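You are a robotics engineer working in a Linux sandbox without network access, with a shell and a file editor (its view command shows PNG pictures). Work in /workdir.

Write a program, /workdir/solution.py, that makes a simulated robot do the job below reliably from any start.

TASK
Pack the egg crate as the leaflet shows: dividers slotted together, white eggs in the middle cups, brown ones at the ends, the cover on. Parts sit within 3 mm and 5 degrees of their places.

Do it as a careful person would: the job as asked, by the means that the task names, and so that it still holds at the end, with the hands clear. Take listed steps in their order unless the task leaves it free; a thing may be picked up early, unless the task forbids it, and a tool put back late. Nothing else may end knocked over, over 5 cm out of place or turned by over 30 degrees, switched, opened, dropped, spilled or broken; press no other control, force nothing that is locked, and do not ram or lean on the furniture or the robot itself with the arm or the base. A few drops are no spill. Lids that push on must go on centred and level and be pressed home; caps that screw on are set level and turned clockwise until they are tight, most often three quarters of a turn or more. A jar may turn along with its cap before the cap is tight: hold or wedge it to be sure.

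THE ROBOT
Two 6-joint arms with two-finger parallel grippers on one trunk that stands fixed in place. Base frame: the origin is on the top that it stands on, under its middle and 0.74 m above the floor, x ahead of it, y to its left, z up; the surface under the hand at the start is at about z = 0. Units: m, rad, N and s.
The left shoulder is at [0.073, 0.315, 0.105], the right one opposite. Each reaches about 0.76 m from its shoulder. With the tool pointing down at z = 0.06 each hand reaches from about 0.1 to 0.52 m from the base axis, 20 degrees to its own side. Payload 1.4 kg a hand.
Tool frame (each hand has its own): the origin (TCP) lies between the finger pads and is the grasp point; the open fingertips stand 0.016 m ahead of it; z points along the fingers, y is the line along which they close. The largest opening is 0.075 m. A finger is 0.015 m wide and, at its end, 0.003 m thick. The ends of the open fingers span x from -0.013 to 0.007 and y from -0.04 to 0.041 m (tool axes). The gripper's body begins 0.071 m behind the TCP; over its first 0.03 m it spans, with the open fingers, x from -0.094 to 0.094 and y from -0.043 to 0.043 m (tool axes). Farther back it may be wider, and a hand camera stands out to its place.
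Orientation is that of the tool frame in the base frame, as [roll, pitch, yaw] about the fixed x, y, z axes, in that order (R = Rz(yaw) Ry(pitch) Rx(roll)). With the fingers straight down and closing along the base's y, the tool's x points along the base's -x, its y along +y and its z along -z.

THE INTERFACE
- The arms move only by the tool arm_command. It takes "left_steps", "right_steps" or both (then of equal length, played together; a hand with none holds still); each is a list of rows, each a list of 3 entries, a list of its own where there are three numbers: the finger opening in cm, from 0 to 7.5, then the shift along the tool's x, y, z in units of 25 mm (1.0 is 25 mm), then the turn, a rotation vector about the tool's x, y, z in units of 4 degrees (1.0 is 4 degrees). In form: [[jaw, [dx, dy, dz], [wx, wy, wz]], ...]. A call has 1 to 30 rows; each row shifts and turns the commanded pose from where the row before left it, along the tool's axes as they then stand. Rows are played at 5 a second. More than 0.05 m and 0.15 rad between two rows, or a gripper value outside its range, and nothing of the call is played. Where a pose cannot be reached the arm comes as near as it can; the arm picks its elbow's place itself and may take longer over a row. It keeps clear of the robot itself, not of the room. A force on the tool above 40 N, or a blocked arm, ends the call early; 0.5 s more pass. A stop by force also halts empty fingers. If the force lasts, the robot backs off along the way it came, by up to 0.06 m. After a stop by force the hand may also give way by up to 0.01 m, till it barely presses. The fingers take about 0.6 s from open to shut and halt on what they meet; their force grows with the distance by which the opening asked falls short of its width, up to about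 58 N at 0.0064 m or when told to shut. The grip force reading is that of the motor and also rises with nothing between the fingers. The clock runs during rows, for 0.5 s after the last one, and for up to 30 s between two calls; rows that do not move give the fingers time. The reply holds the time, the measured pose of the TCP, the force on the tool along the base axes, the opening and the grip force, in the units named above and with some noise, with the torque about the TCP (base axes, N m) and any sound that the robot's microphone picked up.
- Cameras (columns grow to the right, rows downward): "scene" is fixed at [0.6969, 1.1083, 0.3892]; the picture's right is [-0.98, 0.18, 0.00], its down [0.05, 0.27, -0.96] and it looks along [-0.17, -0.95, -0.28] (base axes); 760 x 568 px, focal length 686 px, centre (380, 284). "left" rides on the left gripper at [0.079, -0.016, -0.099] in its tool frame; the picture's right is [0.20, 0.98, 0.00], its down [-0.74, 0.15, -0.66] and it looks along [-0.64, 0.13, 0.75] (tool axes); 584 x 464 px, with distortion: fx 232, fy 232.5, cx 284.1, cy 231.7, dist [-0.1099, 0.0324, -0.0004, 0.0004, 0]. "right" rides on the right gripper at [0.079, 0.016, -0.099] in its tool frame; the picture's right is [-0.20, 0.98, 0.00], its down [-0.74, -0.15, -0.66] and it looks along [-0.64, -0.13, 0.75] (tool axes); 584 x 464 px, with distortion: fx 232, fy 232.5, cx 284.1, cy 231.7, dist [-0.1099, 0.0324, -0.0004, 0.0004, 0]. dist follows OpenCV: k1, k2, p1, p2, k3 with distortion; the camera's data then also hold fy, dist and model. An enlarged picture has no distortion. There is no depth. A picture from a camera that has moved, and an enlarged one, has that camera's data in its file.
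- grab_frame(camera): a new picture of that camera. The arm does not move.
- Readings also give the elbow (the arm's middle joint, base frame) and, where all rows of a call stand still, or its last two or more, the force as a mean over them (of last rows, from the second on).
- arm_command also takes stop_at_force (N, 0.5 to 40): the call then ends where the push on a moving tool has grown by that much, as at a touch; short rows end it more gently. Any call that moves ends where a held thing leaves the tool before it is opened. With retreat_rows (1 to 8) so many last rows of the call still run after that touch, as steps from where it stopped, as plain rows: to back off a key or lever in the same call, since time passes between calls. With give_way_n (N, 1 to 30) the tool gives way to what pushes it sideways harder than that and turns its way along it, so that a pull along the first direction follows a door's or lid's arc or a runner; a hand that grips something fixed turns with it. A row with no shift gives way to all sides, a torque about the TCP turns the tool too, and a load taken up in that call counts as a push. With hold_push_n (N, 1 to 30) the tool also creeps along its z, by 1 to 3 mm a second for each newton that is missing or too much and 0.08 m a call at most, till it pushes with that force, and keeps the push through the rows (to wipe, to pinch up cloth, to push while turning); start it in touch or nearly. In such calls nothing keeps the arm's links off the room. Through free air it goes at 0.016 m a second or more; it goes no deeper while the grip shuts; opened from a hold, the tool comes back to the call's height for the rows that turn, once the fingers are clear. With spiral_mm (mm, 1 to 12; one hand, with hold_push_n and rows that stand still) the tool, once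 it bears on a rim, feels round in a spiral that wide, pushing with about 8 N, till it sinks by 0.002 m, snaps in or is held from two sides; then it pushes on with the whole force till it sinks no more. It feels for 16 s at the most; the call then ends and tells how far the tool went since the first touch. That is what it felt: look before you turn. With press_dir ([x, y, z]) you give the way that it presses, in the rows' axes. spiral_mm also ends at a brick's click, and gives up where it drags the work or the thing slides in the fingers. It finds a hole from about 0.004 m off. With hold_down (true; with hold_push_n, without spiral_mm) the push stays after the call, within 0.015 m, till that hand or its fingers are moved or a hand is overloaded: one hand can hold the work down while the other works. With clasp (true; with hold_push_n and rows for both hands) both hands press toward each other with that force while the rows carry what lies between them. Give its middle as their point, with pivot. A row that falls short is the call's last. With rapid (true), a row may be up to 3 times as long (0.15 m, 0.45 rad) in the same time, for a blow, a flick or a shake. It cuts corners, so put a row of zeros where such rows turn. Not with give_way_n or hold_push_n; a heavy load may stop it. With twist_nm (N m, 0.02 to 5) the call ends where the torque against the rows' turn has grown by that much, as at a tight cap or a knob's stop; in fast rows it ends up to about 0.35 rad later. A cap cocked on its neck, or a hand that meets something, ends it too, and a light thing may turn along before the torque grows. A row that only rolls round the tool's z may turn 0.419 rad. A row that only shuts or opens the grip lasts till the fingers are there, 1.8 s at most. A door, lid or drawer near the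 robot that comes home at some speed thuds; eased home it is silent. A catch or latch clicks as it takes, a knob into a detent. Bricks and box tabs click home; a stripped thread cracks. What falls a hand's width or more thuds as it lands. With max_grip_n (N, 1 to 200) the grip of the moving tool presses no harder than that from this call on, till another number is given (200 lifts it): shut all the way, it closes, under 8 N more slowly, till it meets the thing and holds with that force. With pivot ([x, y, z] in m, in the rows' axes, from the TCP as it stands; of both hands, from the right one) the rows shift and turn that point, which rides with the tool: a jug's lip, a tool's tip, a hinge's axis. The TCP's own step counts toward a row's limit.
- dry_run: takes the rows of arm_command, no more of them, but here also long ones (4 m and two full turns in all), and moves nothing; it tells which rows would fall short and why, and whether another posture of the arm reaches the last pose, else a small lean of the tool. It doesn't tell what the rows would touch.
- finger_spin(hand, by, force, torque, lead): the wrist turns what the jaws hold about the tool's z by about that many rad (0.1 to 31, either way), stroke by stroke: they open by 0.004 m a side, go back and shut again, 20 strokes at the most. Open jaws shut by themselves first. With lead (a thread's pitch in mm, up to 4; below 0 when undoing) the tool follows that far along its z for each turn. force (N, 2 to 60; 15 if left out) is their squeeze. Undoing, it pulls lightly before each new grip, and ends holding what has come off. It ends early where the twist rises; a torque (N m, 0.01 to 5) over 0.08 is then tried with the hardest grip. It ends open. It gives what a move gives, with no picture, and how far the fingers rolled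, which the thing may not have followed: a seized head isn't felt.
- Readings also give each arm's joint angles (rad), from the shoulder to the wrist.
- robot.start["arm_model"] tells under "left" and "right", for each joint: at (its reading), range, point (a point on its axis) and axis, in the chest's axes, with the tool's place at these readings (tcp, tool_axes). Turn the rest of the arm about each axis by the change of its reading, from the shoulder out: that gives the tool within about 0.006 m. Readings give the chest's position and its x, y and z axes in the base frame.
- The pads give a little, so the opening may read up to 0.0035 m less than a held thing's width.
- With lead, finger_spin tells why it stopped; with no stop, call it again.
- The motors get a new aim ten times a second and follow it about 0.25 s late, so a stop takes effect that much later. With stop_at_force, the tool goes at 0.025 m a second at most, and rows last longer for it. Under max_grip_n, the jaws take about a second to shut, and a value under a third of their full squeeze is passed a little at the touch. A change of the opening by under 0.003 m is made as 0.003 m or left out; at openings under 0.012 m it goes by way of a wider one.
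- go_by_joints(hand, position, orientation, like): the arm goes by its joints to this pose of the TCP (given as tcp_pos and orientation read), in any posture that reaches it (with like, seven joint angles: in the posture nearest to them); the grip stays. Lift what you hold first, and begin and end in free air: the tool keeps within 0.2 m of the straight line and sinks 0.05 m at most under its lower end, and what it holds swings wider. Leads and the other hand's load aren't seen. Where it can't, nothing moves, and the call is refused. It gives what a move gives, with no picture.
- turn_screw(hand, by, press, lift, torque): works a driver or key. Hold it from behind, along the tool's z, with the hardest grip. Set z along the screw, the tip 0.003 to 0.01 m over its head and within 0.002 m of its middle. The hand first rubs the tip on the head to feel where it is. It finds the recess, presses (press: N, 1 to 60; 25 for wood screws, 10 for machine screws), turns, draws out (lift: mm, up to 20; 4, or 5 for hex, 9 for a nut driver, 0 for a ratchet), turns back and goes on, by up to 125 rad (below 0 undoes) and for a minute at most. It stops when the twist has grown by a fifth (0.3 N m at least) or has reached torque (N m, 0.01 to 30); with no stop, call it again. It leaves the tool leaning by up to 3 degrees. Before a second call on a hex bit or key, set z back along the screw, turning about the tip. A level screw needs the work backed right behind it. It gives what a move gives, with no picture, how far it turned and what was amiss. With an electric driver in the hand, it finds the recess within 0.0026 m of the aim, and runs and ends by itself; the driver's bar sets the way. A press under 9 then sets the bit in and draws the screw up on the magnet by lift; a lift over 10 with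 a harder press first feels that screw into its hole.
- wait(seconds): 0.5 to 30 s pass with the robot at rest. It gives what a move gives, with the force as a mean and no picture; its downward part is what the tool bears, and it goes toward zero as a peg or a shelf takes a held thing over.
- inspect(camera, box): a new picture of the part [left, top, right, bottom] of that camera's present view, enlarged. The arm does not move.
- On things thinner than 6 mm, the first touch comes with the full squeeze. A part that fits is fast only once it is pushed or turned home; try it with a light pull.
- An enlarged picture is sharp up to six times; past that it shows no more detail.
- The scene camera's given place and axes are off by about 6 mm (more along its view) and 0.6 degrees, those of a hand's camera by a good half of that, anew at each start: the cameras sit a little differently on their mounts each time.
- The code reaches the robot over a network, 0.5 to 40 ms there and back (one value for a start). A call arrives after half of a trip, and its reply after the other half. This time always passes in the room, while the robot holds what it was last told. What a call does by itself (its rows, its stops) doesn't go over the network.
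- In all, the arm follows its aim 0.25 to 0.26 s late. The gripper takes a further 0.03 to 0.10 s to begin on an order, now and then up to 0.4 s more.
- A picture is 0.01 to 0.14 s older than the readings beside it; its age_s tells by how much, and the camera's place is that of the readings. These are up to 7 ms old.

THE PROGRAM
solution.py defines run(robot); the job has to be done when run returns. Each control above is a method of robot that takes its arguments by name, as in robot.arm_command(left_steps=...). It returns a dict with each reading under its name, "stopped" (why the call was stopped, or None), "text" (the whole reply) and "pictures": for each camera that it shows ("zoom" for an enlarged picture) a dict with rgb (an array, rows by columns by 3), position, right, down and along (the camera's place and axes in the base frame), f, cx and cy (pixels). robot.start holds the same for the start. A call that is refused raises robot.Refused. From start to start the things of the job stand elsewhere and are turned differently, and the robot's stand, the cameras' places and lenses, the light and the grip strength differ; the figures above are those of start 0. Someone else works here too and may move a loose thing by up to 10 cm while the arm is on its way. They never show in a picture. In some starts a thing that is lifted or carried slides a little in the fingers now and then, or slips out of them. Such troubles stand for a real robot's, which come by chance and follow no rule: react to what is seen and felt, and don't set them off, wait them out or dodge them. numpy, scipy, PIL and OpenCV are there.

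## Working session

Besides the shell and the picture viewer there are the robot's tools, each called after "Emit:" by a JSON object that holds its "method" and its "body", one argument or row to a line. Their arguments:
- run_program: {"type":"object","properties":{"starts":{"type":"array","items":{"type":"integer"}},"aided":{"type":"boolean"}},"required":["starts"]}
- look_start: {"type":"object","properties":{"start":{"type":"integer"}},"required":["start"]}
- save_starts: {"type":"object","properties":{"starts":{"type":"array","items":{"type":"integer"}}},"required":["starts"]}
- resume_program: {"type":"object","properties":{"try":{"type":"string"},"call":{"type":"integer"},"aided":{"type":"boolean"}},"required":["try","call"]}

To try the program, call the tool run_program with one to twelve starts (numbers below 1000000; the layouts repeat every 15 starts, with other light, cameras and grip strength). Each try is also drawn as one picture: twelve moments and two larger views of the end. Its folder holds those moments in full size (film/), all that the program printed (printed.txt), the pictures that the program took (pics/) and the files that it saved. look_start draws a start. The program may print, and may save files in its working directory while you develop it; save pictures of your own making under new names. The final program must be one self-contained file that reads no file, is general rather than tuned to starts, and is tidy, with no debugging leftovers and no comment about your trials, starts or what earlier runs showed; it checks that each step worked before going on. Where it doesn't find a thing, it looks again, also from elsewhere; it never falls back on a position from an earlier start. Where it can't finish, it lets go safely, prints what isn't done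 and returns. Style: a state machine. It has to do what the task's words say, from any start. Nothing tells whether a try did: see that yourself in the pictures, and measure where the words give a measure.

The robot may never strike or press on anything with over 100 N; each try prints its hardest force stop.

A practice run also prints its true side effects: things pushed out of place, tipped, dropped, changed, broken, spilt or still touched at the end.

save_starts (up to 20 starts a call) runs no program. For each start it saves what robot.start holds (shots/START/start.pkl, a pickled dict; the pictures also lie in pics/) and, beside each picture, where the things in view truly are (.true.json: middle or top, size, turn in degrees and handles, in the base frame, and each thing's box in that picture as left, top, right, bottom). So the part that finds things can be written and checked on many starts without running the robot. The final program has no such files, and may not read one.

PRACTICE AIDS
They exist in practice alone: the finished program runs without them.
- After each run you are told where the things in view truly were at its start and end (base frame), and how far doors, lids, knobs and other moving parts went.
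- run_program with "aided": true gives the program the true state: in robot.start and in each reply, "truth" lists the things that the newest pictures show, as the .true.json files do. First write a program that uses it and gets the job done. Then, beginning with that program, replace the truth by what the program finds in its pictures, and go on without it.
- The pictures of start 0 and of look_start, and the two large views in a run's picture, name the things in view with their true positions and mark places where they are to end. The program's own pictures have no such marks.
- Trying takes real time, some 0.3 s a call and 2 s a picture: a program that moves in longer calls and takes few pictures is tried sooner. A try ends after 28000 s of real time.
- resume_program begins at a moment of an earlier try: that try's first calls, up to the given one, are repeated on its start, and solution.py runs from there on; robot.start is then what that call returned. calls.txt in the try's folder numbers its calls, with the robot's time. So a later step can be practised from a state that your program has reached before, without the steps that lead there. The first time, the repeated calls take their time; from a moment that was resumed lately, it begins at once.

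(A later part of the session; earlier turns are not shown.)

```bash
cd /workdir; ls; ls runs | tail -20; wc -l src/*.py dev/*.py; cat src/01_geom.py src/02_shape.py
```

```text
__pycache__
bak
dev
pics
runs
shots
solution.py
src
start0
v
020_start8
021_start3
021_start6
021_start8
021_start9
022_start3
022_start6
022_start8
022_start9
023_start9
024_start9
025_start9
026_start9
027_start3
027_start6
027_start9
028_start3
028_start6
029_start3
030_start6
    89 src/01_geom.py
   199 src/02_shape.py
   239 src/03_view.py
    86 src/04_parts.py
   127 src/05_robot.py
   139 src/06_map.py
   250 src/07_arm.py
   124 src/08_world.py
    91 src/09_find.py
   199 src/10_survey.py
   197 src/11_plan.py
    95 src/12_scout.py
   208 src/13_hands.py
   164 src/14_job.py
    45 dev/cal3.py
    15 dev/cal4.py
    23 dev/cal5.py
    42 dev/cal6.py
    28 dev/cal7.py
    28 dev/cal_crate.py
    37 dev/cal_rest.py
    38 dev/cal_rest2.py
    33 dev/col.py
     8 dev/ed.py
    33 dev/err2.py
    39 dev/err3.py
     9 dev/err4.py
    38 dev/err5.py
    26 dev/errmodel.py
    30 dev/exp1.py
    38 dev/exp10.py
    31 dev/exp11.py
    13 dev/exp12.py
    22 dev/exp2.py
    14 dev/exp3.py
    59 dev/exp4.py
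    17 dev/exp5.py
    76 dev/exp6.py
   113 dev/exp7.py
    89 dev/exp8.py
    15 dev/exp9.py
    39 dev/fake.py
   100 dev/hooks.py
    60 dev/job.py
    51 dev/kin0.py
    69 dev/lib.py
    15 dev/mont.py
    16 dev/plot.py
    24 dev/sum.py
    10 dev/t1.py
     7 dev/t10.py
    18 dev/t11.py
     6 dev/t12.py
     7 dev/t2.py
    15 dev/t3.py
    17 dev/t4.py
    12 dev/t5.py
    32 dev/t6.py
    12 dev/t7.py
    27 dev/t8.py
     8 dev/t9.py
    23 dev/util.py
     8 dev/vm.py
  3742 total
import copy
import functools
import itertools
import math

import cv2
import numpy as np
from scipy.linalg import block_diag
from scipy.spatial import ConvexHull
from scipy.spatial.transform import Rotation

MM = 0.001
DEG = math.pi / 180
X, Y, Z = np.eye(3)


# ---------------------------------------------------------------- poses

def pose(R=None, p=None):
    T = np.eye(4)
    if R is not None:
        T[:3, :3] = R
    if p is not None:
        T[:3, 3] = p
    return T


def turn(vector):
    return Rotation.from_rotvec(np.asarray(vector, float)).as_matrix()


def turn_vector(R):
    return Rotation.from_matrix(R).as_rotvec()


def inv(T):
    return pose(T[:3, :3].T, -T[:3, :3].T @ T[:3, 3])


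def apply(T, points):
    return np.asarray(points) @ T[:3, :3].T + T[:3, 3]


def flat(x, y, yaw, z=0.0):
    """An upright pose."""
    return pose(turn(Z * yaw), [x, y, z])


def yaw_of(T):
    return math.atan2(T[1, 0], T[0, 0])


def shifted(T, d):
    return pose(T[:3, :3], T[:3, 3] + d)


def unit(v):
    v = np.asarray(v, float)
    return v / np.maximum(np.linalg.norm(v, axis=-1, keepdims=True), 1e-12)


def angle(a, b):
    return math.acos(float(np.clip(unit(a) @ unit(b), -1, 1)))


def swing(a, b):
    """The shortest turn that takes direction a to direction b."""
    axis = np.cross(a, b)
    return turn(unit(axis if np.linalg.norm(axis) > 1e-9 else np.cross(a, [0.6, 0.8, 0.1])) * angle(a, b))


def gap(A, B):
    """Shift and turn, along the base axes, that take pose A to pose B."""
    return np.r_[B[:3, 3] - A[:3, 3], turn_vector(B[:3, :3] @ A[:3, :3].T)]


def nudged(T, d):
    return pose(turn(d[3:]) @ T[:3, :3], T[:3, 3] + d[:3])


def between(A, B, share):
    return nudged(A, gap(A, B) * share)


def down(yaw, tilt=0.0, lean=0.0):
    """Tool axes: fingers down, the camera behind the heading `yaw`; `tilt` swings the fingers toward
    the heading and `lean` to its left."""
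    return turn(Z * yaw) @ turn(-Y * tilt) @ turn(X * lean) @ np.diag([-1.0, 1.0, -1.0])


# ---------------------------------------------------------------- solid models

TABLE, WOOD, FLOOR, GREY, TEAK, HANDLE, BROWN, WHITE, PAPER, HAND = range(10)
# Colour of each surface: log lightness, log red/green, log green/blue.
COLOURS = np.array([[4.65, -0.18, -0.16], [5.00, 0.20, 0.45], [4.50, 0.30, 0.75], [5.05, 0.05, 0.10],
                    [4.35, 0.42, 0.60], [4.50, 0.62, 0.50], [4.75, 0.38, 0.48], [5.25, 0.04, 0.08],
                    [5.20, 0.05, 0.08], [3.90, 0.03, 0.00]])


class Shape:
    """A rigid thing made of convex pieces and rings, with sample points along its edges."""

    def __init__(self):
        self.pieces, self.rings, self.corners = [], [], np.zeros((0, 3))
        self.points, self.tangents = np.zeros((0, 3)), np.zeros((0, 3))

    def _add_edge(self, points, tangents):
        self.points = np.vstack([self.points, points])
        self.tangents = np.vstack([self.tangents, np.broadcast_to(tangents, points.shape)])

    def hull(self, corners, surface, spacing=5 * MM, few=2):
        corners = np.asarray(corners, float)
        planes = []
        for plane in ConvexHull(corners).equations:
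            if not any(np.allclose(plane, other, atol=1e-6) for other in planes):
                planes.append(plane)
        planes = np.array(planes)
        self.pieces.append((planes, surface))
        self.corners = np.vstack([self.corners, corners])
        on = np.abs(corners @ planes[:, :3].T + planes[:, 3]) < 1e-7
        for i, j in itertools.combinations(range(len(corners)), 2):
            length = np.linalg.norm(corners[j] - corners[i])
            if spacing and (on[i] & on[j]).sum() >= 2 and length > 2.5 * MM:
                count = round(length / spacing)
                share = (np.arange(count)[:, None] + 0.5) / count if count > 2 else np.linspace([0.3], [0.7], few)
                self._add_edge(corners[i] + share * (corners[j] - corners[i]), (corners[j] - corners[i]) / length)
        return self

    def box(self, xs, ys, zs, surface, spacing=5 * MM):
        return self.hull(list(itertools.product(xs, ys, zs)), surface, spacing)

    def ring(self, x, y, inner, outer, bottom, top):
        self.rings.append((x, y, inner, outer, bottom, top))
        self.corners = np.vstack([self.corners, [x, y, top]])
        a = np.linspace(0, 2 * math.pi, 24, endpoint=False)
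        for radius in (inner, outer):
            self._add_edge(np.c_[x + radius * np.cos(a), y + radius * np.sin(a), np.full(24, top)],
                           np.c_[-np.sin(a), np.cos(a), 0 * a])
        return self

    def edges(self, eye):
        return self.points, self.tangents

    def distance(self, points):
        """A lower bound of each point's distance."""
        gaps = [(points @ planes[:, :3].T + planes[:, 3]).max(1) for planes, _ in self.pieces]
        gaps += [np.maximum(np.linalg.norm(points[:, :2] - (x, y), axis=1) - outer, points[:, 2] - top)
                 for x, y, _, outer, _, top in self.rings]
        return np.min(gaps, axis=0)

    def cast(self, eye, rays):
        """Distance, normal and surface of the first hit of each ray."""
        dist, normal, surface = np.full(len(rays), np.inf), np.zeros_like(rays), np.zeros(len(rays), int)

        def take(hit, t, n, kind):
            hit = hit & (t > 0) & (t < dist)
            dist[hit], normal[hit], surface[hit] = t[hit], np.broadcast_to(n, rays.shape)[hit], kind

        for planes, kind in self.pieces:
            rate = rays @ planes[:, :3].T
            rate[np.abs(rate) < 1e-12] = 1e-12
            t = -(planes[:, :3] @ eye + planes[:, 3]) / rate
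            entry = np.where(rate < 0, t, -np.inf)
            first = entry.max(1)
            take(first < np.where(rate > 0, t, np.inf).min(1), first, planes[entry.argmax(1), :3], kind)
        for x, y, inner, outer, bottom, top in self.rings:
            o, d = eye[:2] - (x, y), rays[:, :2]
            t = (top - eye[2]) / np.minimum(rays[:, 2], -1e-9)
            radius = np.linalg.norm(o + t[:, None] * d, axis=1)
            take((radius > inner) & (radius < outer), t, Z, GREY)
            a, b = (d * d).sum(1) + 1e-12, d @ o
            for r, sign in ((outer, 1), (inner, -1)):
                root = b * b - a * (o @ o - r * r)
                t = (-b - sign * np.sqrt(np.maximum(root, 0))) / a
                z = eye[2] + t * rays[:, 2]
                take((root > 0) & (z > bottom) & (z < top), t, np.c_[sign * (o + t[:, None] * d) / r, 0 * t], GREY)
        return dist, normal, surface


class EggShape:
    """An egg about its middle, with its long axis along z."""

    def __init__(self, surface, radius=21.3 * MM, half=28.6 * MM, taper=0.135):
        self.surface, self.taper, self.axes = surface, taper, np.array([radius, radius, half])
        t = np.linspace(0, math.pi, 181)
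        self.r = radius * np.sin(t) * (1 + taper * np.cos(t))
        self.z = half * np.cos(t)
        self.slope = np.arctan2(-np.gradient(self.z), np.gradient(self.r))
        self.points = self.support(unit(np.random.default_rng(0).normal(size=(200, 3))))
        self.corners = np.array(list(itertools.product((-1.02, 1.02), repeat=3))) * self.axes

    def support(self, normals):
        """The points of the shell that have these normals."""
        slope = np.arccos(np.clip(normals[:, 2], -1, 1))
        r, z = np.interp(slope, self.slope, self.r), np.interp(slope, self.slope, self.z)
        return np.c_[unit(normals[:, :2]) * r[:, None], z]

    def edges(self, eye):
        toward = unit(eye)
        a = np.linspace(0, 2 * math.pi, 64, endpoint=False)[:, None]
        first = unit(np.cross(toward, [0.6, 0.8, 0.01]))
        out = np.cos(a) * first + np.sin(a) * np.cross(toward, first)
        normals = out
        for _ in range(3):
            sine = (self.support(normals) * normals).sum(1, keepdims=True) / np.linalg.norm(eye)
            normals = out * np.sqrt(np.maximum(1 - sine ** 2, 0)) + toward * sine
        points = self.support(normals)
        return points, unit(np.cross(normals, points - eye))

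    def distance(self, points):
        radius = np.linalg.norm(points[:, :2], axis=1)
        slope = self.slope[::6]
        reach = self.r[::6] * np.sin(slope) + self.z[::6] * np.cos(slope)
        return (radius[:, None] * np.sin(slope) + points[:, 2:] * np.cos(slope) - reach).max(1)

    def cast(self, eye, rays):
        """Meets each ray with the ellipsoid that is as wide as the egg at that height."""
        t = -rays @ eye
        for _ in range(3):
            swell = 1 + self.taper * np.clip((eye[2] + t * rays[:, 2]) / self.axes[2], -1, 1)
            axes = self.axes * np.c_[swell, swell, np.ones(len(rays))] - 0.2 * MM
            o, d = eye / axes, rays / axes
            a, b = (d * d).sum(1), (d * o).sum(1)
            root = b * b - a * ((o * o).sum(1) - 1)
            t = (-b - np.sqrt(np.maximum(root, 0))) / a
        normal = unit((o + t[:, None] * d) / axes)
        return np.where((root > 0) & (t > 0), t, np.inf), normal, np.full(len(rays), self.surface)


class Group:
    """Several bodies taken as one shape."""

    def __init__(self, bodies):
        self.bodies = bodies
        self.corners = np.vstack([apply(body.T, body.shape.corners) for body in bodies])

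    def edges(self, eye):
        parts = [(body.T, *body.shape.edges(apply(inv(body.T), eye))) for body in self.bodies]
        return (np.vstack([apply(T, points) for T, points, _ in parts]),
                np.vstack([tangents @ T[:3, :3].T for T, _, tangents in parts]))

    def cast(self, eye, rays):
        return cast_all(self.bodies, eye, rays)[:3]


class Body:
    """A shape at a pose."""

    def __init__(self, shape, T):
        self.shape, self.T = shape, T
        self.low, self.high = shape.corners.min(0), shape.corners.max(0)

    @property
    def at(self):
        return self.T[:3, 3]

    def near_rays(self, eye, rays):
        """Indices of the rays that pass through the body's bounding box."""
        o, d = apply(inv(self.T), eye), rays @ self.T[:3, :3] + 1e-12
        a, b = (self.low - o) / d, (self.high - o) / d
        return np.flatnonzero(np.maximum(a, b).min(1) > np.maximum(np.minimum(a, b).max(1), 0))

    def cast(self, eye, rays):
        dist, normal, surface = self.shape.cast(apply(inv(self.T), eye), rays @ self.T[:3, :3])
        return dist, normal @ self.T[:3, :3].T, surface

    def distance(self, points, cap):
        """Each point's distance, counted up to `cap`."""
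        local = apply(inv(self.T), points)
        near = ((local > self.low - cap) & (local < self.high + cap)).all(-1)
        result = np.full(near.shape, cap)
        if near.any():
            result[near] = np.minimum(self.shape.distance(local[near]), cap)
        return result


def cast_all(bodies, eye, rays):
    """First hits among the bodies: distance, normal, surface and the body's index (-1: the table)."""
    dist, normal = np.full(len(rays), np.inf), np.tile(Z, (len(rays), 1))
    surface, index = np.full(len(rays), TABLE), np.full(len(rays), -1)
    for k, body in enumerate(bodies):
        near = body.near_rays(eye, rays)
        if len(near):
            d, n, s = body.cast(eye, rays[near])
            first = d < dist[near]
            hit = near[first]
            dist[hit], normal[hit], surface[hit], index[hit] = d[first], n[first], s[first], k
    return dist, normal, surface, index
```

```bash
cd /workdir; cat src/13_hands.py
```

```text
# ---------------------------------------------------------------- taking and putting

# How a thing may lie in the fingers when they have shut, and how it may slide later; about the TCP.
GRIPPED = {"flat": spread(mm(1, 0.3, 1), np.array([0.6, 0.7, 0.3]) * DEG), "round": spread(mm(1, 0.5, 1), 2 * DEG)}
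SLID = {"flat": spread(mm(4, 0.3, 4), np.array([1, 5, 1]) * DEG), "round": spread(mm(4, 0.5, 4), 8 * DEG)}
KNOCKED = spread(mm(3, 3, 4), 6 * DEG)
JOSTLED = resting(1 * MM, 0.3 * DEG)
# The height over its seat at which a thing may first touch, and how widely it feels round when blocked.
ENTRY = {"long": 19 * MM, "short": 26 * MM, "cover": 20 * MM}
DITHER = {"long": (0.9 * MM, 0.5 * MM, 0.22 * DEG), "short": (0.9 * MM, 0.5 * MM, 0.33 * DEG),
          "cover": (2.5 * MM, 2.5 * MM, 0.8 * DEG)}
PUSH, MOST_BLOCKS = 3 * MM, 9


def build(thing):
    return "round" if thing.name in EGGS else "flat"


def slide(load):
    """How a thing may have slid in the fingers, along the base axes."""
    return turned(about(SLID[build(load)], load.offset[:3, 3]), load.holder.T)


def misfit(thing, place):
    """The distance and the angle by which a thing is off a place."""
    off = inv(place.T) @ thing.T
    spin = 0 if thing.name in EGGS else abs(math.remainder(yaw_of(off), math.pi))
    return np.linalg.norm(off[:3, 3]), max(angle(off[:3, 2], Z), spin)


def sits(thing, place):
    distance, tilt = misfit(thing, place)
    return distance < 2.6 * MM and tilt < 3.2 * DEG


class Hands:
    """Takes things up and puts them down, looking as it goes."""

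    def __init__(self, world, survey, scout):
        self.world, self.survey, self.scout = world, survey, scout

    def look(self, camera, *things, enlarge=None, dim=True):
        """Measures these things in a new view; it is a setback if one has gone, or doesn't show in good light."""
        world = self.world
        view = world.picture(camera, enlarge and enlarge.body())
        for thing in things:
            if thing is Table:
                continue
            if thing in world.arms:
                world.observe(view, thing)
                continue
            if thing.holder in world.arms:
                world.observe(view, thing, 0.42, slide(thing))
                continue
            if thing in world.large and thing.holder is Table:
                seen = self.survey.follow(view, thing, dim)
            elif thing.name in DIVIDERS:
                seen = world.observe(view, thing, 0.42, turned(ASKEW, thing.T))
                thing.found = seen is not False or dim
            else:
                seen = world.observe(view, thing, 0.35, KNOCKED)
                thing.found = seen is not False or thing is world.cover
            if not thing.found or seen is False and not dim:
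                raise Setback(f"the {thing.name} one isn't where it was")

    def hover(self, arm, goal, *things):
        """Goes to a pose that goes with these things, and sees to it that it still does."""
        planned = goal()
        self.scout.go(arm, planned)
        self.look(arm.camera, *things, dim=False)
        if distance_between(planned, goal()) > 25 * MM:
            raise Setback("things have moved")
        arm.settle(goal(), 3.5 * MM, 1.2 * DEG, 2)

    def lift(self, arm, height):
        arm.move(arm.hovering(arm.T, height)[0], 12 * MM)

    def holds(self, arm, handling):
        return max(handling.width - 5 * MM, 0.4 * MM) < arm.width < handling.width + 4 * MM

    def take(self, plan):
        arm, thing, handling = plan.arm, plan.thing, plan.handling

        def above(height):
            return arm.hovering(thing.T @ plan.hold, height)[0]

        arm.jaw = handling.opening
        self.hover(arm, lambda: above(handling.lift), arm, thing.holder, thing)
        arm.move(above(2 * MM))
        self.look(arm.camera, thing.holder, thing)
        arm.settle(above(0), 1.2 * MM, 0.7 * DEG, 4)
        # Shutting centres the thing, and squares it if it is flat.
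        off = gap(np.eye(4), inv(arm.T) @ above(0)) * ((1, 0, 1, 0, 1, 0) if build(thing) == "flat" else (1, 0, 1, 1, 1, 1))
        in_hand = nudged(np.eye(4), off) @ inv(plan.hold)
        arm.grip(0, handling.force)
        if not self.holds(arm, handling):
            arm.grip(handling.opening)
            thing.loosen(turned(ASKEW, thing.T) if thing.name in DIVIDERS else KNOCKED)
            raise Setback(f"the grip on the {thing.name} one failed")
        thing.put(arm, in_hand, about(GRIPPED[build(thing)], in_hand[:3, 3]))
        arm.load = thing
        self.lift(arm, handling.lift + 5 * MM)
        if not self.holds(arm, handling):
            raise Setback(f"the {thing.name} one slipped")
        self.look(arm.camera, thing)

    def put(self, plan, place, spin):
        """Puts the load in a place. Where it doesn't go in, the hand looks anew at how it holds it."""
        world, arm, load, handling, holder = self.world, plan.arm, plan.thing, plan.handling, place.holder
        entry = ENTRY.get(place.kind, 4 * MM)

        def above(height):
            return arm.hovering(place.T @ spin @ inv(load.offset), height, place.T[:3, 3])[0]

        self.hover(arm, lambda: above(handling.lift_for(place)), holder, load)
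        if place.kind == "cover":
            self.look(world.scene, holder, load, enlarge=load)
        arm.move(above(entry + 5 * MM), 12 * MM)
        arm.settle(above(entry + 5 * MM), 1.5 * MM, 0.5 * DEG, 2)
        self.look(arm.camera, holder, *[load] * (load.name not in DIVIDERS))
        if not self.holds(arm, handling):
            raise Setback(f"the {load.name} one slipped")
        if not (self.peck if place.kind in ENTRY else self.set_down)(arm, place.T @ spin):
            self.lift(arm, handling.lift_for(place))
            load.loosen(slide(load))
            if holder is world.crate:
                holder.loosen(JOSTLED)
            if load.name in DIVIDERS:
                self.scout.go(arm, arm.hovering(plan.origin @ plan.hold, handling.lift + 10 * MM)[0])
                self.look(arm.camera, load)
            raise Setback(f"the {load.name} one doesn't go in")
        arm.load = None
        world.seat(load, place, place.offset @ spin, placed=True)
        arm.grip(handling.release)
        self.lift(arm, handling.lift)
        self.look(arm.camera, holder, load)

    def put_back(self, plan):
        """Sets the load down where it was taken, or else where it is."""
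        arm = plan.arm
        arm.travel(arm.hovering(plan.origin @ inv(plan.thing.offset), plan.handling.lift)[0], self.world.obstacles(arm))
        self.set_down(arm, plan.thing.T, 40)
        arm.load, plan.thing.found = None, False
        arm.grip(plan.handling.opening)
        self.lift(arm, plan.handling.lift)

    def steer(self, arm, miss, drop):
        """The aim that corrects this much of the load's pose and lies so far under the hand."""
        load = arm.load
        aim = nudged(arm.aim, gap(arm.T, nudged(load.T, miss * (1, 1, 0, 1, 1, 1)) @ inv(load.offset)))
        aim[2, 3] = arm.read[2, 3] - drop
        return aim

    def set_down(self, arm, seat, steps=8):
        """Lowers the load until it bears lightly on its seat."""
        for _ in range(steps):
            before = arm.load.at[2]
            aim = self.steer(arm, 0.6 * gap(arm.load.T, seat), 6.5 * MM)
            arm.play([between(arm.aim, aim, 0.5), aim, aim])
            if before - arm.load.at[2] < 1.2 * MM and arm.load.at[2] < seat[2, 3] + 4 * MM:
                arm.rise(3 * MM)
                return True
        return False

    def peck(self, arm, seat):
        """Lowers the load into a narrow seat in light pecks, feeling round where it is blocked."""
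        load, target, lag, blocks, stuck = arm.load, seat, 1.5 * MM, 0, False
        lowest = load.at[2] - seat[2, 3]
        while blocks <= MOST_BLOCKS:
            last = target
            if stuck:
                target = seat @ flat(*DRAWS[blocks, :3] * DITHER[load.name] * min(blocks / 5, 1))
            push = PUSH if 11 * MM < lowest < 23 * MM else 2 * PUSH
            aim = self.steer(arm, 0.5 * gap(load.T, last) + gap(last, target), load.at[2] - seat[2, 3] - lowest + push + lag)
            arm.play([shifted(aim, Z * h) for h in (mm(13, 13, 13, 8, 4, 0, 0) if stuck else mm(1.2, 0, 0))])
            height = load.at[2] - seat[2, 3]
            sunk, lowest = lowest - height, min(lowest, height)
            stuck = sunk < 1.2 * MM
            if height < (4 * MM if stuck else -1 * MM):
                arm.rise(arm.read[2, 3] - arm.aim[2, 3] - lag)
                return True
            if height > 18.5 * MM and lag < 5 * MM:
                lag, stuck = min(lag + 0.7 * max(push - sunk, 0), 5 * MM), False
            blocks += stuck
        return False

    def drag(self, arm, hook, pull):
        """Hooks the shut fingers into the cover's top and draws it nearer."""
        cover = self.world.cover

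        def above(height):
            return arm.hovering(cover.T @ hook, height)[0]

        arm.jaw = 0.0
        self.hover(arm, lambda: above(40 * MM), cover)
        arm.move(above(18 * MM))
        self.look(arm.camera, cover)
        arm.settle(above(18 * MM), 1.5 * MM, 1 * DEG, 3)
        arm.move(above(0), 6 * MM)
        arm.settle(above(0), 2 * MM, 1.5 * DEG, 2)
        start = arm.at
        arm.shift(np.r_[pull, 0, 0, 0], 6 * MM)
        cover.put(Table, shifted(cover.T, 0.85 * (arm.at - start) * (1, 1, 0)), resting(10 * MM, 6 * DEG))
        arm.shift(np.r_[-6 * MM * unit(pull), 0, 0, 0])
        self.lift(arm, 45 * MM)
        self.look(arm.camera, cover)
```

```bash
cd /workdir; cat src/14_job.py src/07_arm.py
```

```text
# ---------------------------------------------------------------- the job

# Setbacks allowed since a thing last reached its goal: of one kind, and in all.
MOST_ALIKE, MOST_SETBACKS = 4, 10
MOST_STEPS, MOST_RESEATS = 200, 8


class Job:
    """The state machine: each state is a method that returns the next state."""

    def __init__(self, robot):
        self.world = World(robot)
        self.survey, self.planner = Survey(self.world), Planner(self.world)
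        self.scout = Scout(self.world, self.survey)
        self.hands = Hands(self.world, self.survey, self.scout)
        self.plan, self.arm, self.examined = None, None, set()
        self.setbacks, self.unfound, self.reseats, self.inspected = [], None, 0, False

    def run(self):
        state = self.search
        for step in itertools.count():
            try:
                state = state()
            except (Setback, self.world.robot.Refused) as trouble:
                print(f"Setback: {trouble}.")
                self.setbacks.append(str(trouble))
                state = None if state == self.retire else self.recover
            if state is None:
                return self.report()
            if state == self.choose and (step > MOST_STEPS or self.stalled()) or step > 2 * MOST_STEPS:
                state = self.retire

    def stalled(self):
        return len(self.setbacks) > MOST_SETBACKS or any(self.setbacks.count(text) > MOST_ALIKE for text in self.setbacks)

    def open_goals(self):
        return [goal for goal in self.world.goals if not self.fills(self.world.occupant(goal), goal)]

    def fills(self, thing, goal):
        return thing is not None and goal in self.world.goals and thing.name == goal.kind

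    def free(self, places, thing):
        return [(place, 0.0) for place in places if place.kind in (thing.name, "egg" * (thing.name in EGGS))
                and self.world.occupant(place) is None]

    # ---- states

    def search(self):
        """Looks about until every thing is found, or there is nowhere left to look from."""
        for view in self.scout.views(self.arm):
            self.survey.take_in(view)
            if not self.survey.missing():
                break
        self.unfound = self.survey.missing()
        for thing in self.world.named(*DIVIDERS):
            self.judge(thing)
        return self.choose

    def choose(self):
        """Decides on the next thing to move, in the leaflet's order."""
        world, goals = self.world, self.open_goals()
        if self.arm and self.arm.load:
            return self.put
        if not goals:
            return self.retire
        if self.survey.missing() != self.unfound:
            return self.search
        if not world.crate.known:
            self.unfound = None
            raise Setback("the crate isn't found")
        kind = goals[0].kind
        if kind == "cover" and not self.inspected:
            return self.inspect
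        things = [thing for thing in world.named(*(EGG_COUNT if kind in EGGS else [kind]))
                  if thing.known and not self.fills(thing, thing.place)]
        things.sort(key=lambda thing: (thing.place is not None, thing.name != "white"))
        for thing in things:
            if thing.name in EGGS and thing.holder is Table and thing not in self.examined:
                self.scout.examine(thing)
                self.examined.add(thing)
            self.plan = self.planner.direct(thing, self.free(world.goals, thing))
            if self.plan:
                return self.take
        for thing in things:
            rests = self.free(world.cups + world.slots, thing)
            if kind == "cover" and self.planner.can_take(thing):
                rests = self.planner.table_spots(self.scout.views_toward(thing))
            self.plan = self.planner.by_way_of(thing, rests, self.free(world.goals, thing))
            if self.plan:
                return self.take
        if kind == "cover" and things:
            return self.drag
        self.unfound = None
        raise Setback(f"no {kind} one can be brought to its place")

    def take(self):
        self.arm = self.plan.arm
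        try:
            self.hands.take(self.plan)
        except Setback:
            self.planner.failed.append(self.plan.thing.T @ self.plan.hold)
            raise
        return self.put

    def put(self):
        world, arm, handling, load = self.world, self.arm, self.plan.handling, self.arm.load
        places = [(self.plan.place, 0.0)] + [(place, 2.0) for place, _ in self.free(world.goals, load) if self.plan.place in world.goals]
        places += [(place, 6.0) for place, _ in self.free(world.cups + world.slots, load)]
        place, spin = self.planner.seat(arm, handling, [entry for entry in places if entry[0].holder.known])
        self.inspected &= load is world.cover
        self.hands.put(self.plan, place, spin)
        self.judge(load)
        if self.fills(load, load.place):
            self.setbacks.clear()
        return self.choose

    def judge(self, thing):
        """Takes a thing's place from it if it doesn't sit well there, so that it is put in anew."""
        if thing.place in self.world.goals and not sits(thing, thing.place) and self.reseats < MOST_RESEATS:
            print(f"The {thing.name} one doesn't sit well.")
            thing.place, self.reseats = None, self.reseats + 1

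    def drag(self):
        self.arm, hook, pull = self.planner.hook()
        self.hands.drag(self.arm, hook, pull)
        return self.choose

    def inspect(self):
        """Looks the packed crate over from two sides before the cover goes on."""
        world, crate = self.world, self.world.crate
        for self.arm in self.scout.visit(crate, crate.at + Z * 38 * MM, 2):
            self.hands.look(self.arm.camera, crate, *world.contents(crate), enlarge=crate, dim=False)
        for thing in world.contents(crate):
            self.judge(thing)
        self.inspected = True
        return self.choose

    def recover(self):
        """Finds out what the hand still holds and gets it clear."""
        arm = self.arm
        if arm is not None:
            if arm.load and not self.hands.holds(arm, self.plan.handling):
                arm.load.put(Table, arm.load.T, np.eye(6))
                arm.load.found, arm.load = False, None
            if arm.at[2] < 0.12:
                self.hands.lift(arm, 50 * MM)
        return self.choose

    def retire(self):
        """Leaves the hands empty and clear."""
        if self.arm is not None:
            if self.arm.load:
                self.hands.put_back(self.plan)
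            self.scout.raise_arm(self.arm)

    def report(self):
        left = [goal.kind for goal in self.open_goals()]
        print(f"Not done: {', '.join(left)} not in place." if left else "The crate is packed.")


def run(robot):
    Job(robot).run()


# ---------------------------------------------------------------- the arms

ROW_SHIFT, ROW_TURN = 25 * MM, 4 * DEG
JOINT_DOUBT = np.diag((np.array([0.8, 0.7, 0.8, 2.3, 1.3, 1.3]) * DEG) ** 2)
POSTURE_DOUBT = spread(1.5 * MM, 0.4 * DEG)
PLAY = spread(0.3 * MM, 0.1 * DEG)


class Setback(Exception):
    """A step didn't work; the job looks at how things stand and tries again."""


def key_width(width):
    return round(width / (0.5 * MM)) * 0.5 * MM


def distance_between(A, B):
    d = gap(A, B)
    return math.hypot(np.linalg.norm(d[:3]), 0.25 * np.linalg.norm(d[3:]))


def eased(count):
    """Shares of a way for so many rows, slow at both ends."""
    speed = np.minimum(np.minimum(np.arange(count) + 0.5, count - np.arange(count) - 0.5), 2.0)
    return np.cumsum(speed) / speed.sum()


class HandCamera:
    """The camera on a gripper. Its mount is found from where the fingers show."""

    def __init__(self, arm, chart, picture):
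        self.arm, self.name, self.whole = arm, arm.name, View(picture)
        self.given = inv(arm.read) @ self.whole.T
        self.mount = chart.add(self.given, spread(mm(3.5, 2.5, 4), 0.35 * DEG))
        self.estimates = [self.mount, *arm.estimates]

    @property
    def T(self):
        return self.arm.T @ self.mount.value

    def took(self, view):
        self.arm.read = view.T @ inv(self.given)
        self.arm.drift()
        view.camera, view.T = self, self.T
        return view


class Arm:
    """One arm: `aim` is the pose commanded, `read` the pose read and `T` the true pose as far as it is known."""
    known = True

    def __init__(self, robot, chart, name):
        self.robot, self.chart, self.name, self.side = robot, chart, name, SIDES[name]
        self.take(robot.start)
        self.aim = self.home = self.last_seen = self.read
        self.jaw, self.load = WIDEST, None
        self.stand = chart.add(pose(turn(Y * STAND_TILT), shoulder(self.side)), spread(2 * MM, np.array([0.3, 0.6, 0.1]) * DEG))
        self.offsets = chart.add(np.zeros(6), JOINT_DOUBT)
        self.varying = chart.add(np.eye(4), POSTURE_DOUBT)
        self.estimates = [self.stand, self.offsets, self.varying]
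        self.camera = HandCamera(self, chart, robot.start["pictures"][name])

    def take(self, reply):
        R = Rotation.from_euler("xyz", reply[f"{self.name}_orientation"]).as_matrix()
        self.read = pose(R, reply[f"{self.name}_tcp_pos"])
        self.width, self.squeeze = reply[f"{self.name}_grip_width"], reply[f"{self.name}_grasp_force"]
        self.force = np.array(reply[f"{self.name}_ft_force"])

    def true_for(self, read):
        q = inverse_kinematics(read, self.side)
        T = self.stand.value @ pose(p=-shoulder(self.side)) @ self.rejointed(read, q, q + self.offsets.value + sag(q))
        T[..., :3, :3] = self.varying.value[:3, :3] @ T[..., :3, :3]
        T[..., :3, 3] += self.varying.value[:3, 3]
        return T

    def solve(self, true):
        """For true tool poses: the poses on a level stand, their joint angles, and the readings of those joints."""
        T = np.array(true)
        T[..., :3, :3] = self.varying.value[:3, :3].T @ T[..., :3, :3]
        T[..., :3, 3] -= self.varying.value[:3, 3]
        T = pose(p=shoulder(self.side)) @ inv(self.stand.value) @ T
        q = inverse_kinematics(T, self.side)
        return T, q, q - self.offsets.value - sag(q - self.offsets.value)

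    def rejointed(self, T, old, new):
        return forward_kinematics(new, self.side)[0] @ np.linalg.inv(forward_kinematics(old, self.side)[0]) @ T

    def read_for(self, true):
        return self.rejointed(*self.solve(true))

    @property
    def T(self):
        return self.true_for(self.read)

    @property
    def at(self):
        return self.T[:3, 3]

    def joints(self, true):
        """The joint readings for true tool poses; a straight elbow stays so."""
        _, q, readings = self.solve(true)
        return np.where(q[..., 2:3] > 0, readings, q)

    def hovering(self, tools, height, pivot=None):
        """True tool poses raised by a height, and leaned outward about the pivot as far as the joints need it."""
        def strained(T):
            q = self.joints(T)
            return (slack(q) < 0.05) | (q[:, 2] < STRETCHED)

        tools = pose(p=Z * height) @ tools.reshape(-1, 4, 4)
        pivots = tools[:, :3, 3] if pivot is None else np.tile(pivot + Z * height, (len(tools), 1))
        return leaned(tools, pivots, self.side, strained, np.arange(1.5 * DEG, height * 0.25 * DEG / MM, 1.5 * DEG))

    def drift(self):
        """The part of the hand's error that goes with the posture is forgotten as the arm moves on."""
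        way = distance_between(self.last_seen, self.read)
        if way > 0.3 * MM:
            share = math.exp(-0.5 * (way / 0.22) ** 2)
            self.varying.value = between(np.eye(4), self.varying.value, share)
            self.chart.fade(self.varying, share, (1 - share ** 2) * POSTURE_DOUBT + PLAY)
            self.last_seen = self.read

    def loosen(self, doubt):
        self.chart.fade(self.varying, 1, doubt)

    def body(self):
        return Body(hand_shape(key_width(self.width), self.side), self.T)

    def bodies(self):
        corners = forward_kinematics(inverse_kinematics(self.read, self.side), self.side)[1]
        return [self.body(), *(limb(a, b, LIMB_RADIUS) for a, b in zip(corners, corners[1:]))]

    # ---- moving

    def playable(self, aims):
        """These aims within the joints' limits, and with more rows where the elbow is nearly straight."""
        def strained(T):
            q = inverse_kinematics(T, self.side)
            return (q[:, 2] < 0.1) | (q[:, 3] > JOINT_HIGH[3] - 0.01)

        aims = np.array(aims)
        path = np.array([self.aim, *leaned(aims, aims[:, :3, 3], self.side, strained, np.arange(1, 30) * 0.5 * DEG)])
        elbow, rows = np.maximum(inverse_kinematics(path, self.side)[:, 2], JOINT_LOW[2]), []
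        for a, b, stretch in zip(path, path[1:], np.diff(1 / elbow)):
            count = math.ceil(max(abs(stretch) / 0.12, distance_between(a, b) / (36 * MM), 1))
            rows += [between(a, b, (k + 1) / count) for k in range(count)]
        return rows + rows[-1:] * (4 if elbow[-4:].min() < STRETCHED else 0)

    def play(self, aims, **options):
        """Plays a row for each pose."""
        aims = self.playable(aims)
        for first in range(0, len(aims), 30):
            rows = []
            for aim in aims[first:first + 30]:
                step = inv(self.aim) @ aim
                rows.append([self.jaw * 100, (step[:3, 3] / ROW_SHIFT).tolist(),
                             (turn_vector(step[:3, :3]) / ROW_TURN).tolist()])
                self.aim = aim
            reply = self.robot.arm_command(**{f"{self.name}_steps": rows}, **options)
            self.take(reply)
            if reply["stopped"] or distance_between(self.aim, self.read) > 40 * MM:
                self.aim = self.read
                raise Setback(f"the {self.name} arm stopped: {reply['stopped'] or 'it fell short'}")

    def shift(self, d, pace=20 * MM):
        """Shifts and turns the hand along a straight line, by the base axes."""
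        way = max(np.linalg.norm(d[:3]) / pace, np.linalg.norm(d[3:]) / min(4 * pace, 0.12))
        count = math.ceil(way) + (2 if way > 1 else 0)
        start = self.aim
        self.play([nudged(start, d * share) for share in eased(max(count, 1))] + [nudged(start, d)])

    def rise(self, height, pace=20 * MM):
        self.shift(np.r_[0, 0, height, 0, 0, 0], pace)

    def move(self, goal, pace=20 * MM):
        self.shift(gap(self.read, self.read_for(goal)), pace)

    def settle(self, goal, shift=0.8 * MM, tilt=0.4 * DEG, tries=5):
        """Works against friction and sag until the hand is at the goal; tells whether it got there."""
        for attempt in range(tries + 1):
            miss = gap(self.read, self.read_for(goal))
            if np.linalg.norm(miss[:3]) < shift and np.linalg.norm(miss[3:]) < tilt:
                return True
            if attempt == tries or np.linalg.norm(gap(self.read, self.aim)[:3]) > 15 * MM:
                return False
            self.shift(miss)

    def grip(self, width, force=200):
        self.jaw = width
        self.play([self.aim], max_grip_n=force)

    # ---- keeping clear

    def clearance(self, tools, width, bodies, load=None, cap=35 * MM):
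        """For each true tool pose, how far the hand, the arm and these points of a load stay from the bodies."""
        points = hand_points(key_width(width), self.side)
        points = points if load is None else np.vstack([points, load])
        points = points @ tools[:, :3, :3].swapaxes(1, 2) + tools[:, None, :3, 3]
        corners = forward_kinematics(self.joints(tools), self.side)[1]
        arm = np.concatenate([corners[:, 1:], *(corners[:, 2:3] * k + corners[:, 3:4] * (1 - k) for k in (0.25, 0.5, 0.75))], 1)
        result = np.minimum(np.minimum(points[..., 2].min(1), arm[..., 2].min(1) - LIMB_RADIUS), cap)
        for body in bodies:
            result = np.minimum(result, body.distance(points, cap).min(1))
            result = np.minimum(result, body.distance(arm, cap + LIMB_RADIUS).min(1) - LIMB_RADIUS)
        return result

    def load_points(self):
        if self.load is not None:
            points = self.load.shape.points
            return apply(self.load.offset, points[::len(points) // 250 + 1])

    def routes(self, start, goal):
        """Lists of postures that lead from one to the other, the short ones first."""
        def raised(q):
            T = forward_kinematics(q, self.side)[0]
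            lifted = [inverse_kinematics(shifted(T, Z * h), self.side) for h in mm(25, 50, 90)]
            return lifted + [q + (0, -up, fold, pitch, 0, 0) for up, fold, pitch in
                             ((0.15, 0, 0), (0.3, 0, 0), (0.3, 0.2, 0.2), (0.55, 0.2, 0), (0.8, 0.6, 0), (1.0, 0.5, -0.3))]

        def usable(postures):
            return [[]] + [[q] for q in postures if slack(q) > 0.02]

        routes = [[start, *a, *b, goal] for a in usable(raised(start)) for b in usable(raised(goal))]
        routes += [[start, *a, goal] for a in usable(raised((start + goal) / 2))[1:]]
        routes += [[start, *a, *b, goal] for a, b in zip(*(usable(q + DRAWS[k::8] * 0.35 - (0, 0.3, 0, 0, 0, 0))
                                                           for k, q in enumerate((start, goal))))]
        return sorted(routes, key=lambda route: np.linalg.norm(np.diff(route, axis=0) * (1, 1.3, 1, 0.5, 0.4, 0.3), axis=1).sum())

    def travel(self, goal, bodies, margin=30 * MM, pace=32 * MM):
        """Goes to a true pose along a way that keeps clear of the bodies; tells whether there is one."""
        start, end = inverse_kinematics(self.read, self.side), self.joints(goal)
        if min(slack(start) + 0.2, slack(end)) < 0:
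            return False
        for route in self.routes(start, end):
            postures = np.vstack([start, *(np.linspace(a, b, math.ceil(np.abs(b - a).max() / 0.025) + 2)[1:]
                                           for a, b in zip(route, route[1:]))])
            tools = forward_kinematics(postures, self.side)[0]
            turns = np.linalg.norm(turn_vector(tools[1:, :3, :3] @ tools[:-1, :3, :3].swapaxes(1, 2)), axis=1)
            way = np.r_[0, np.cumsum(np.maximum(np.linalg.norm(np.diff(tools[:, :3, 3], axis=0), axis=1), 0.3 * turns))]
            room = self.clearance(self.true_for(tools), max(self.width, self.jaw), bodies, self.load_points())
            need = np.minimum(room[0] + 0.2 * way, room[-1] + 0.2 * (way[-1] - way)) - 2 * MM
            if (room >= np.minimum(need, margin)).all():
                stops = eased(math.ceil(way[-1] / pace) + 2) * way[-1]
                aims = forward_kinematics(np.column_stack([np.interp(stops, way, q) for q in postures.T]), self.side)[0]
                lag = gap(self.read, self.aim)
                self.play([nudged(aim, lag * max(0, 0.75 - k / 4)) for k, aim in enumerate(aims)] + [aims[-1]])
                return True
        return False
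```

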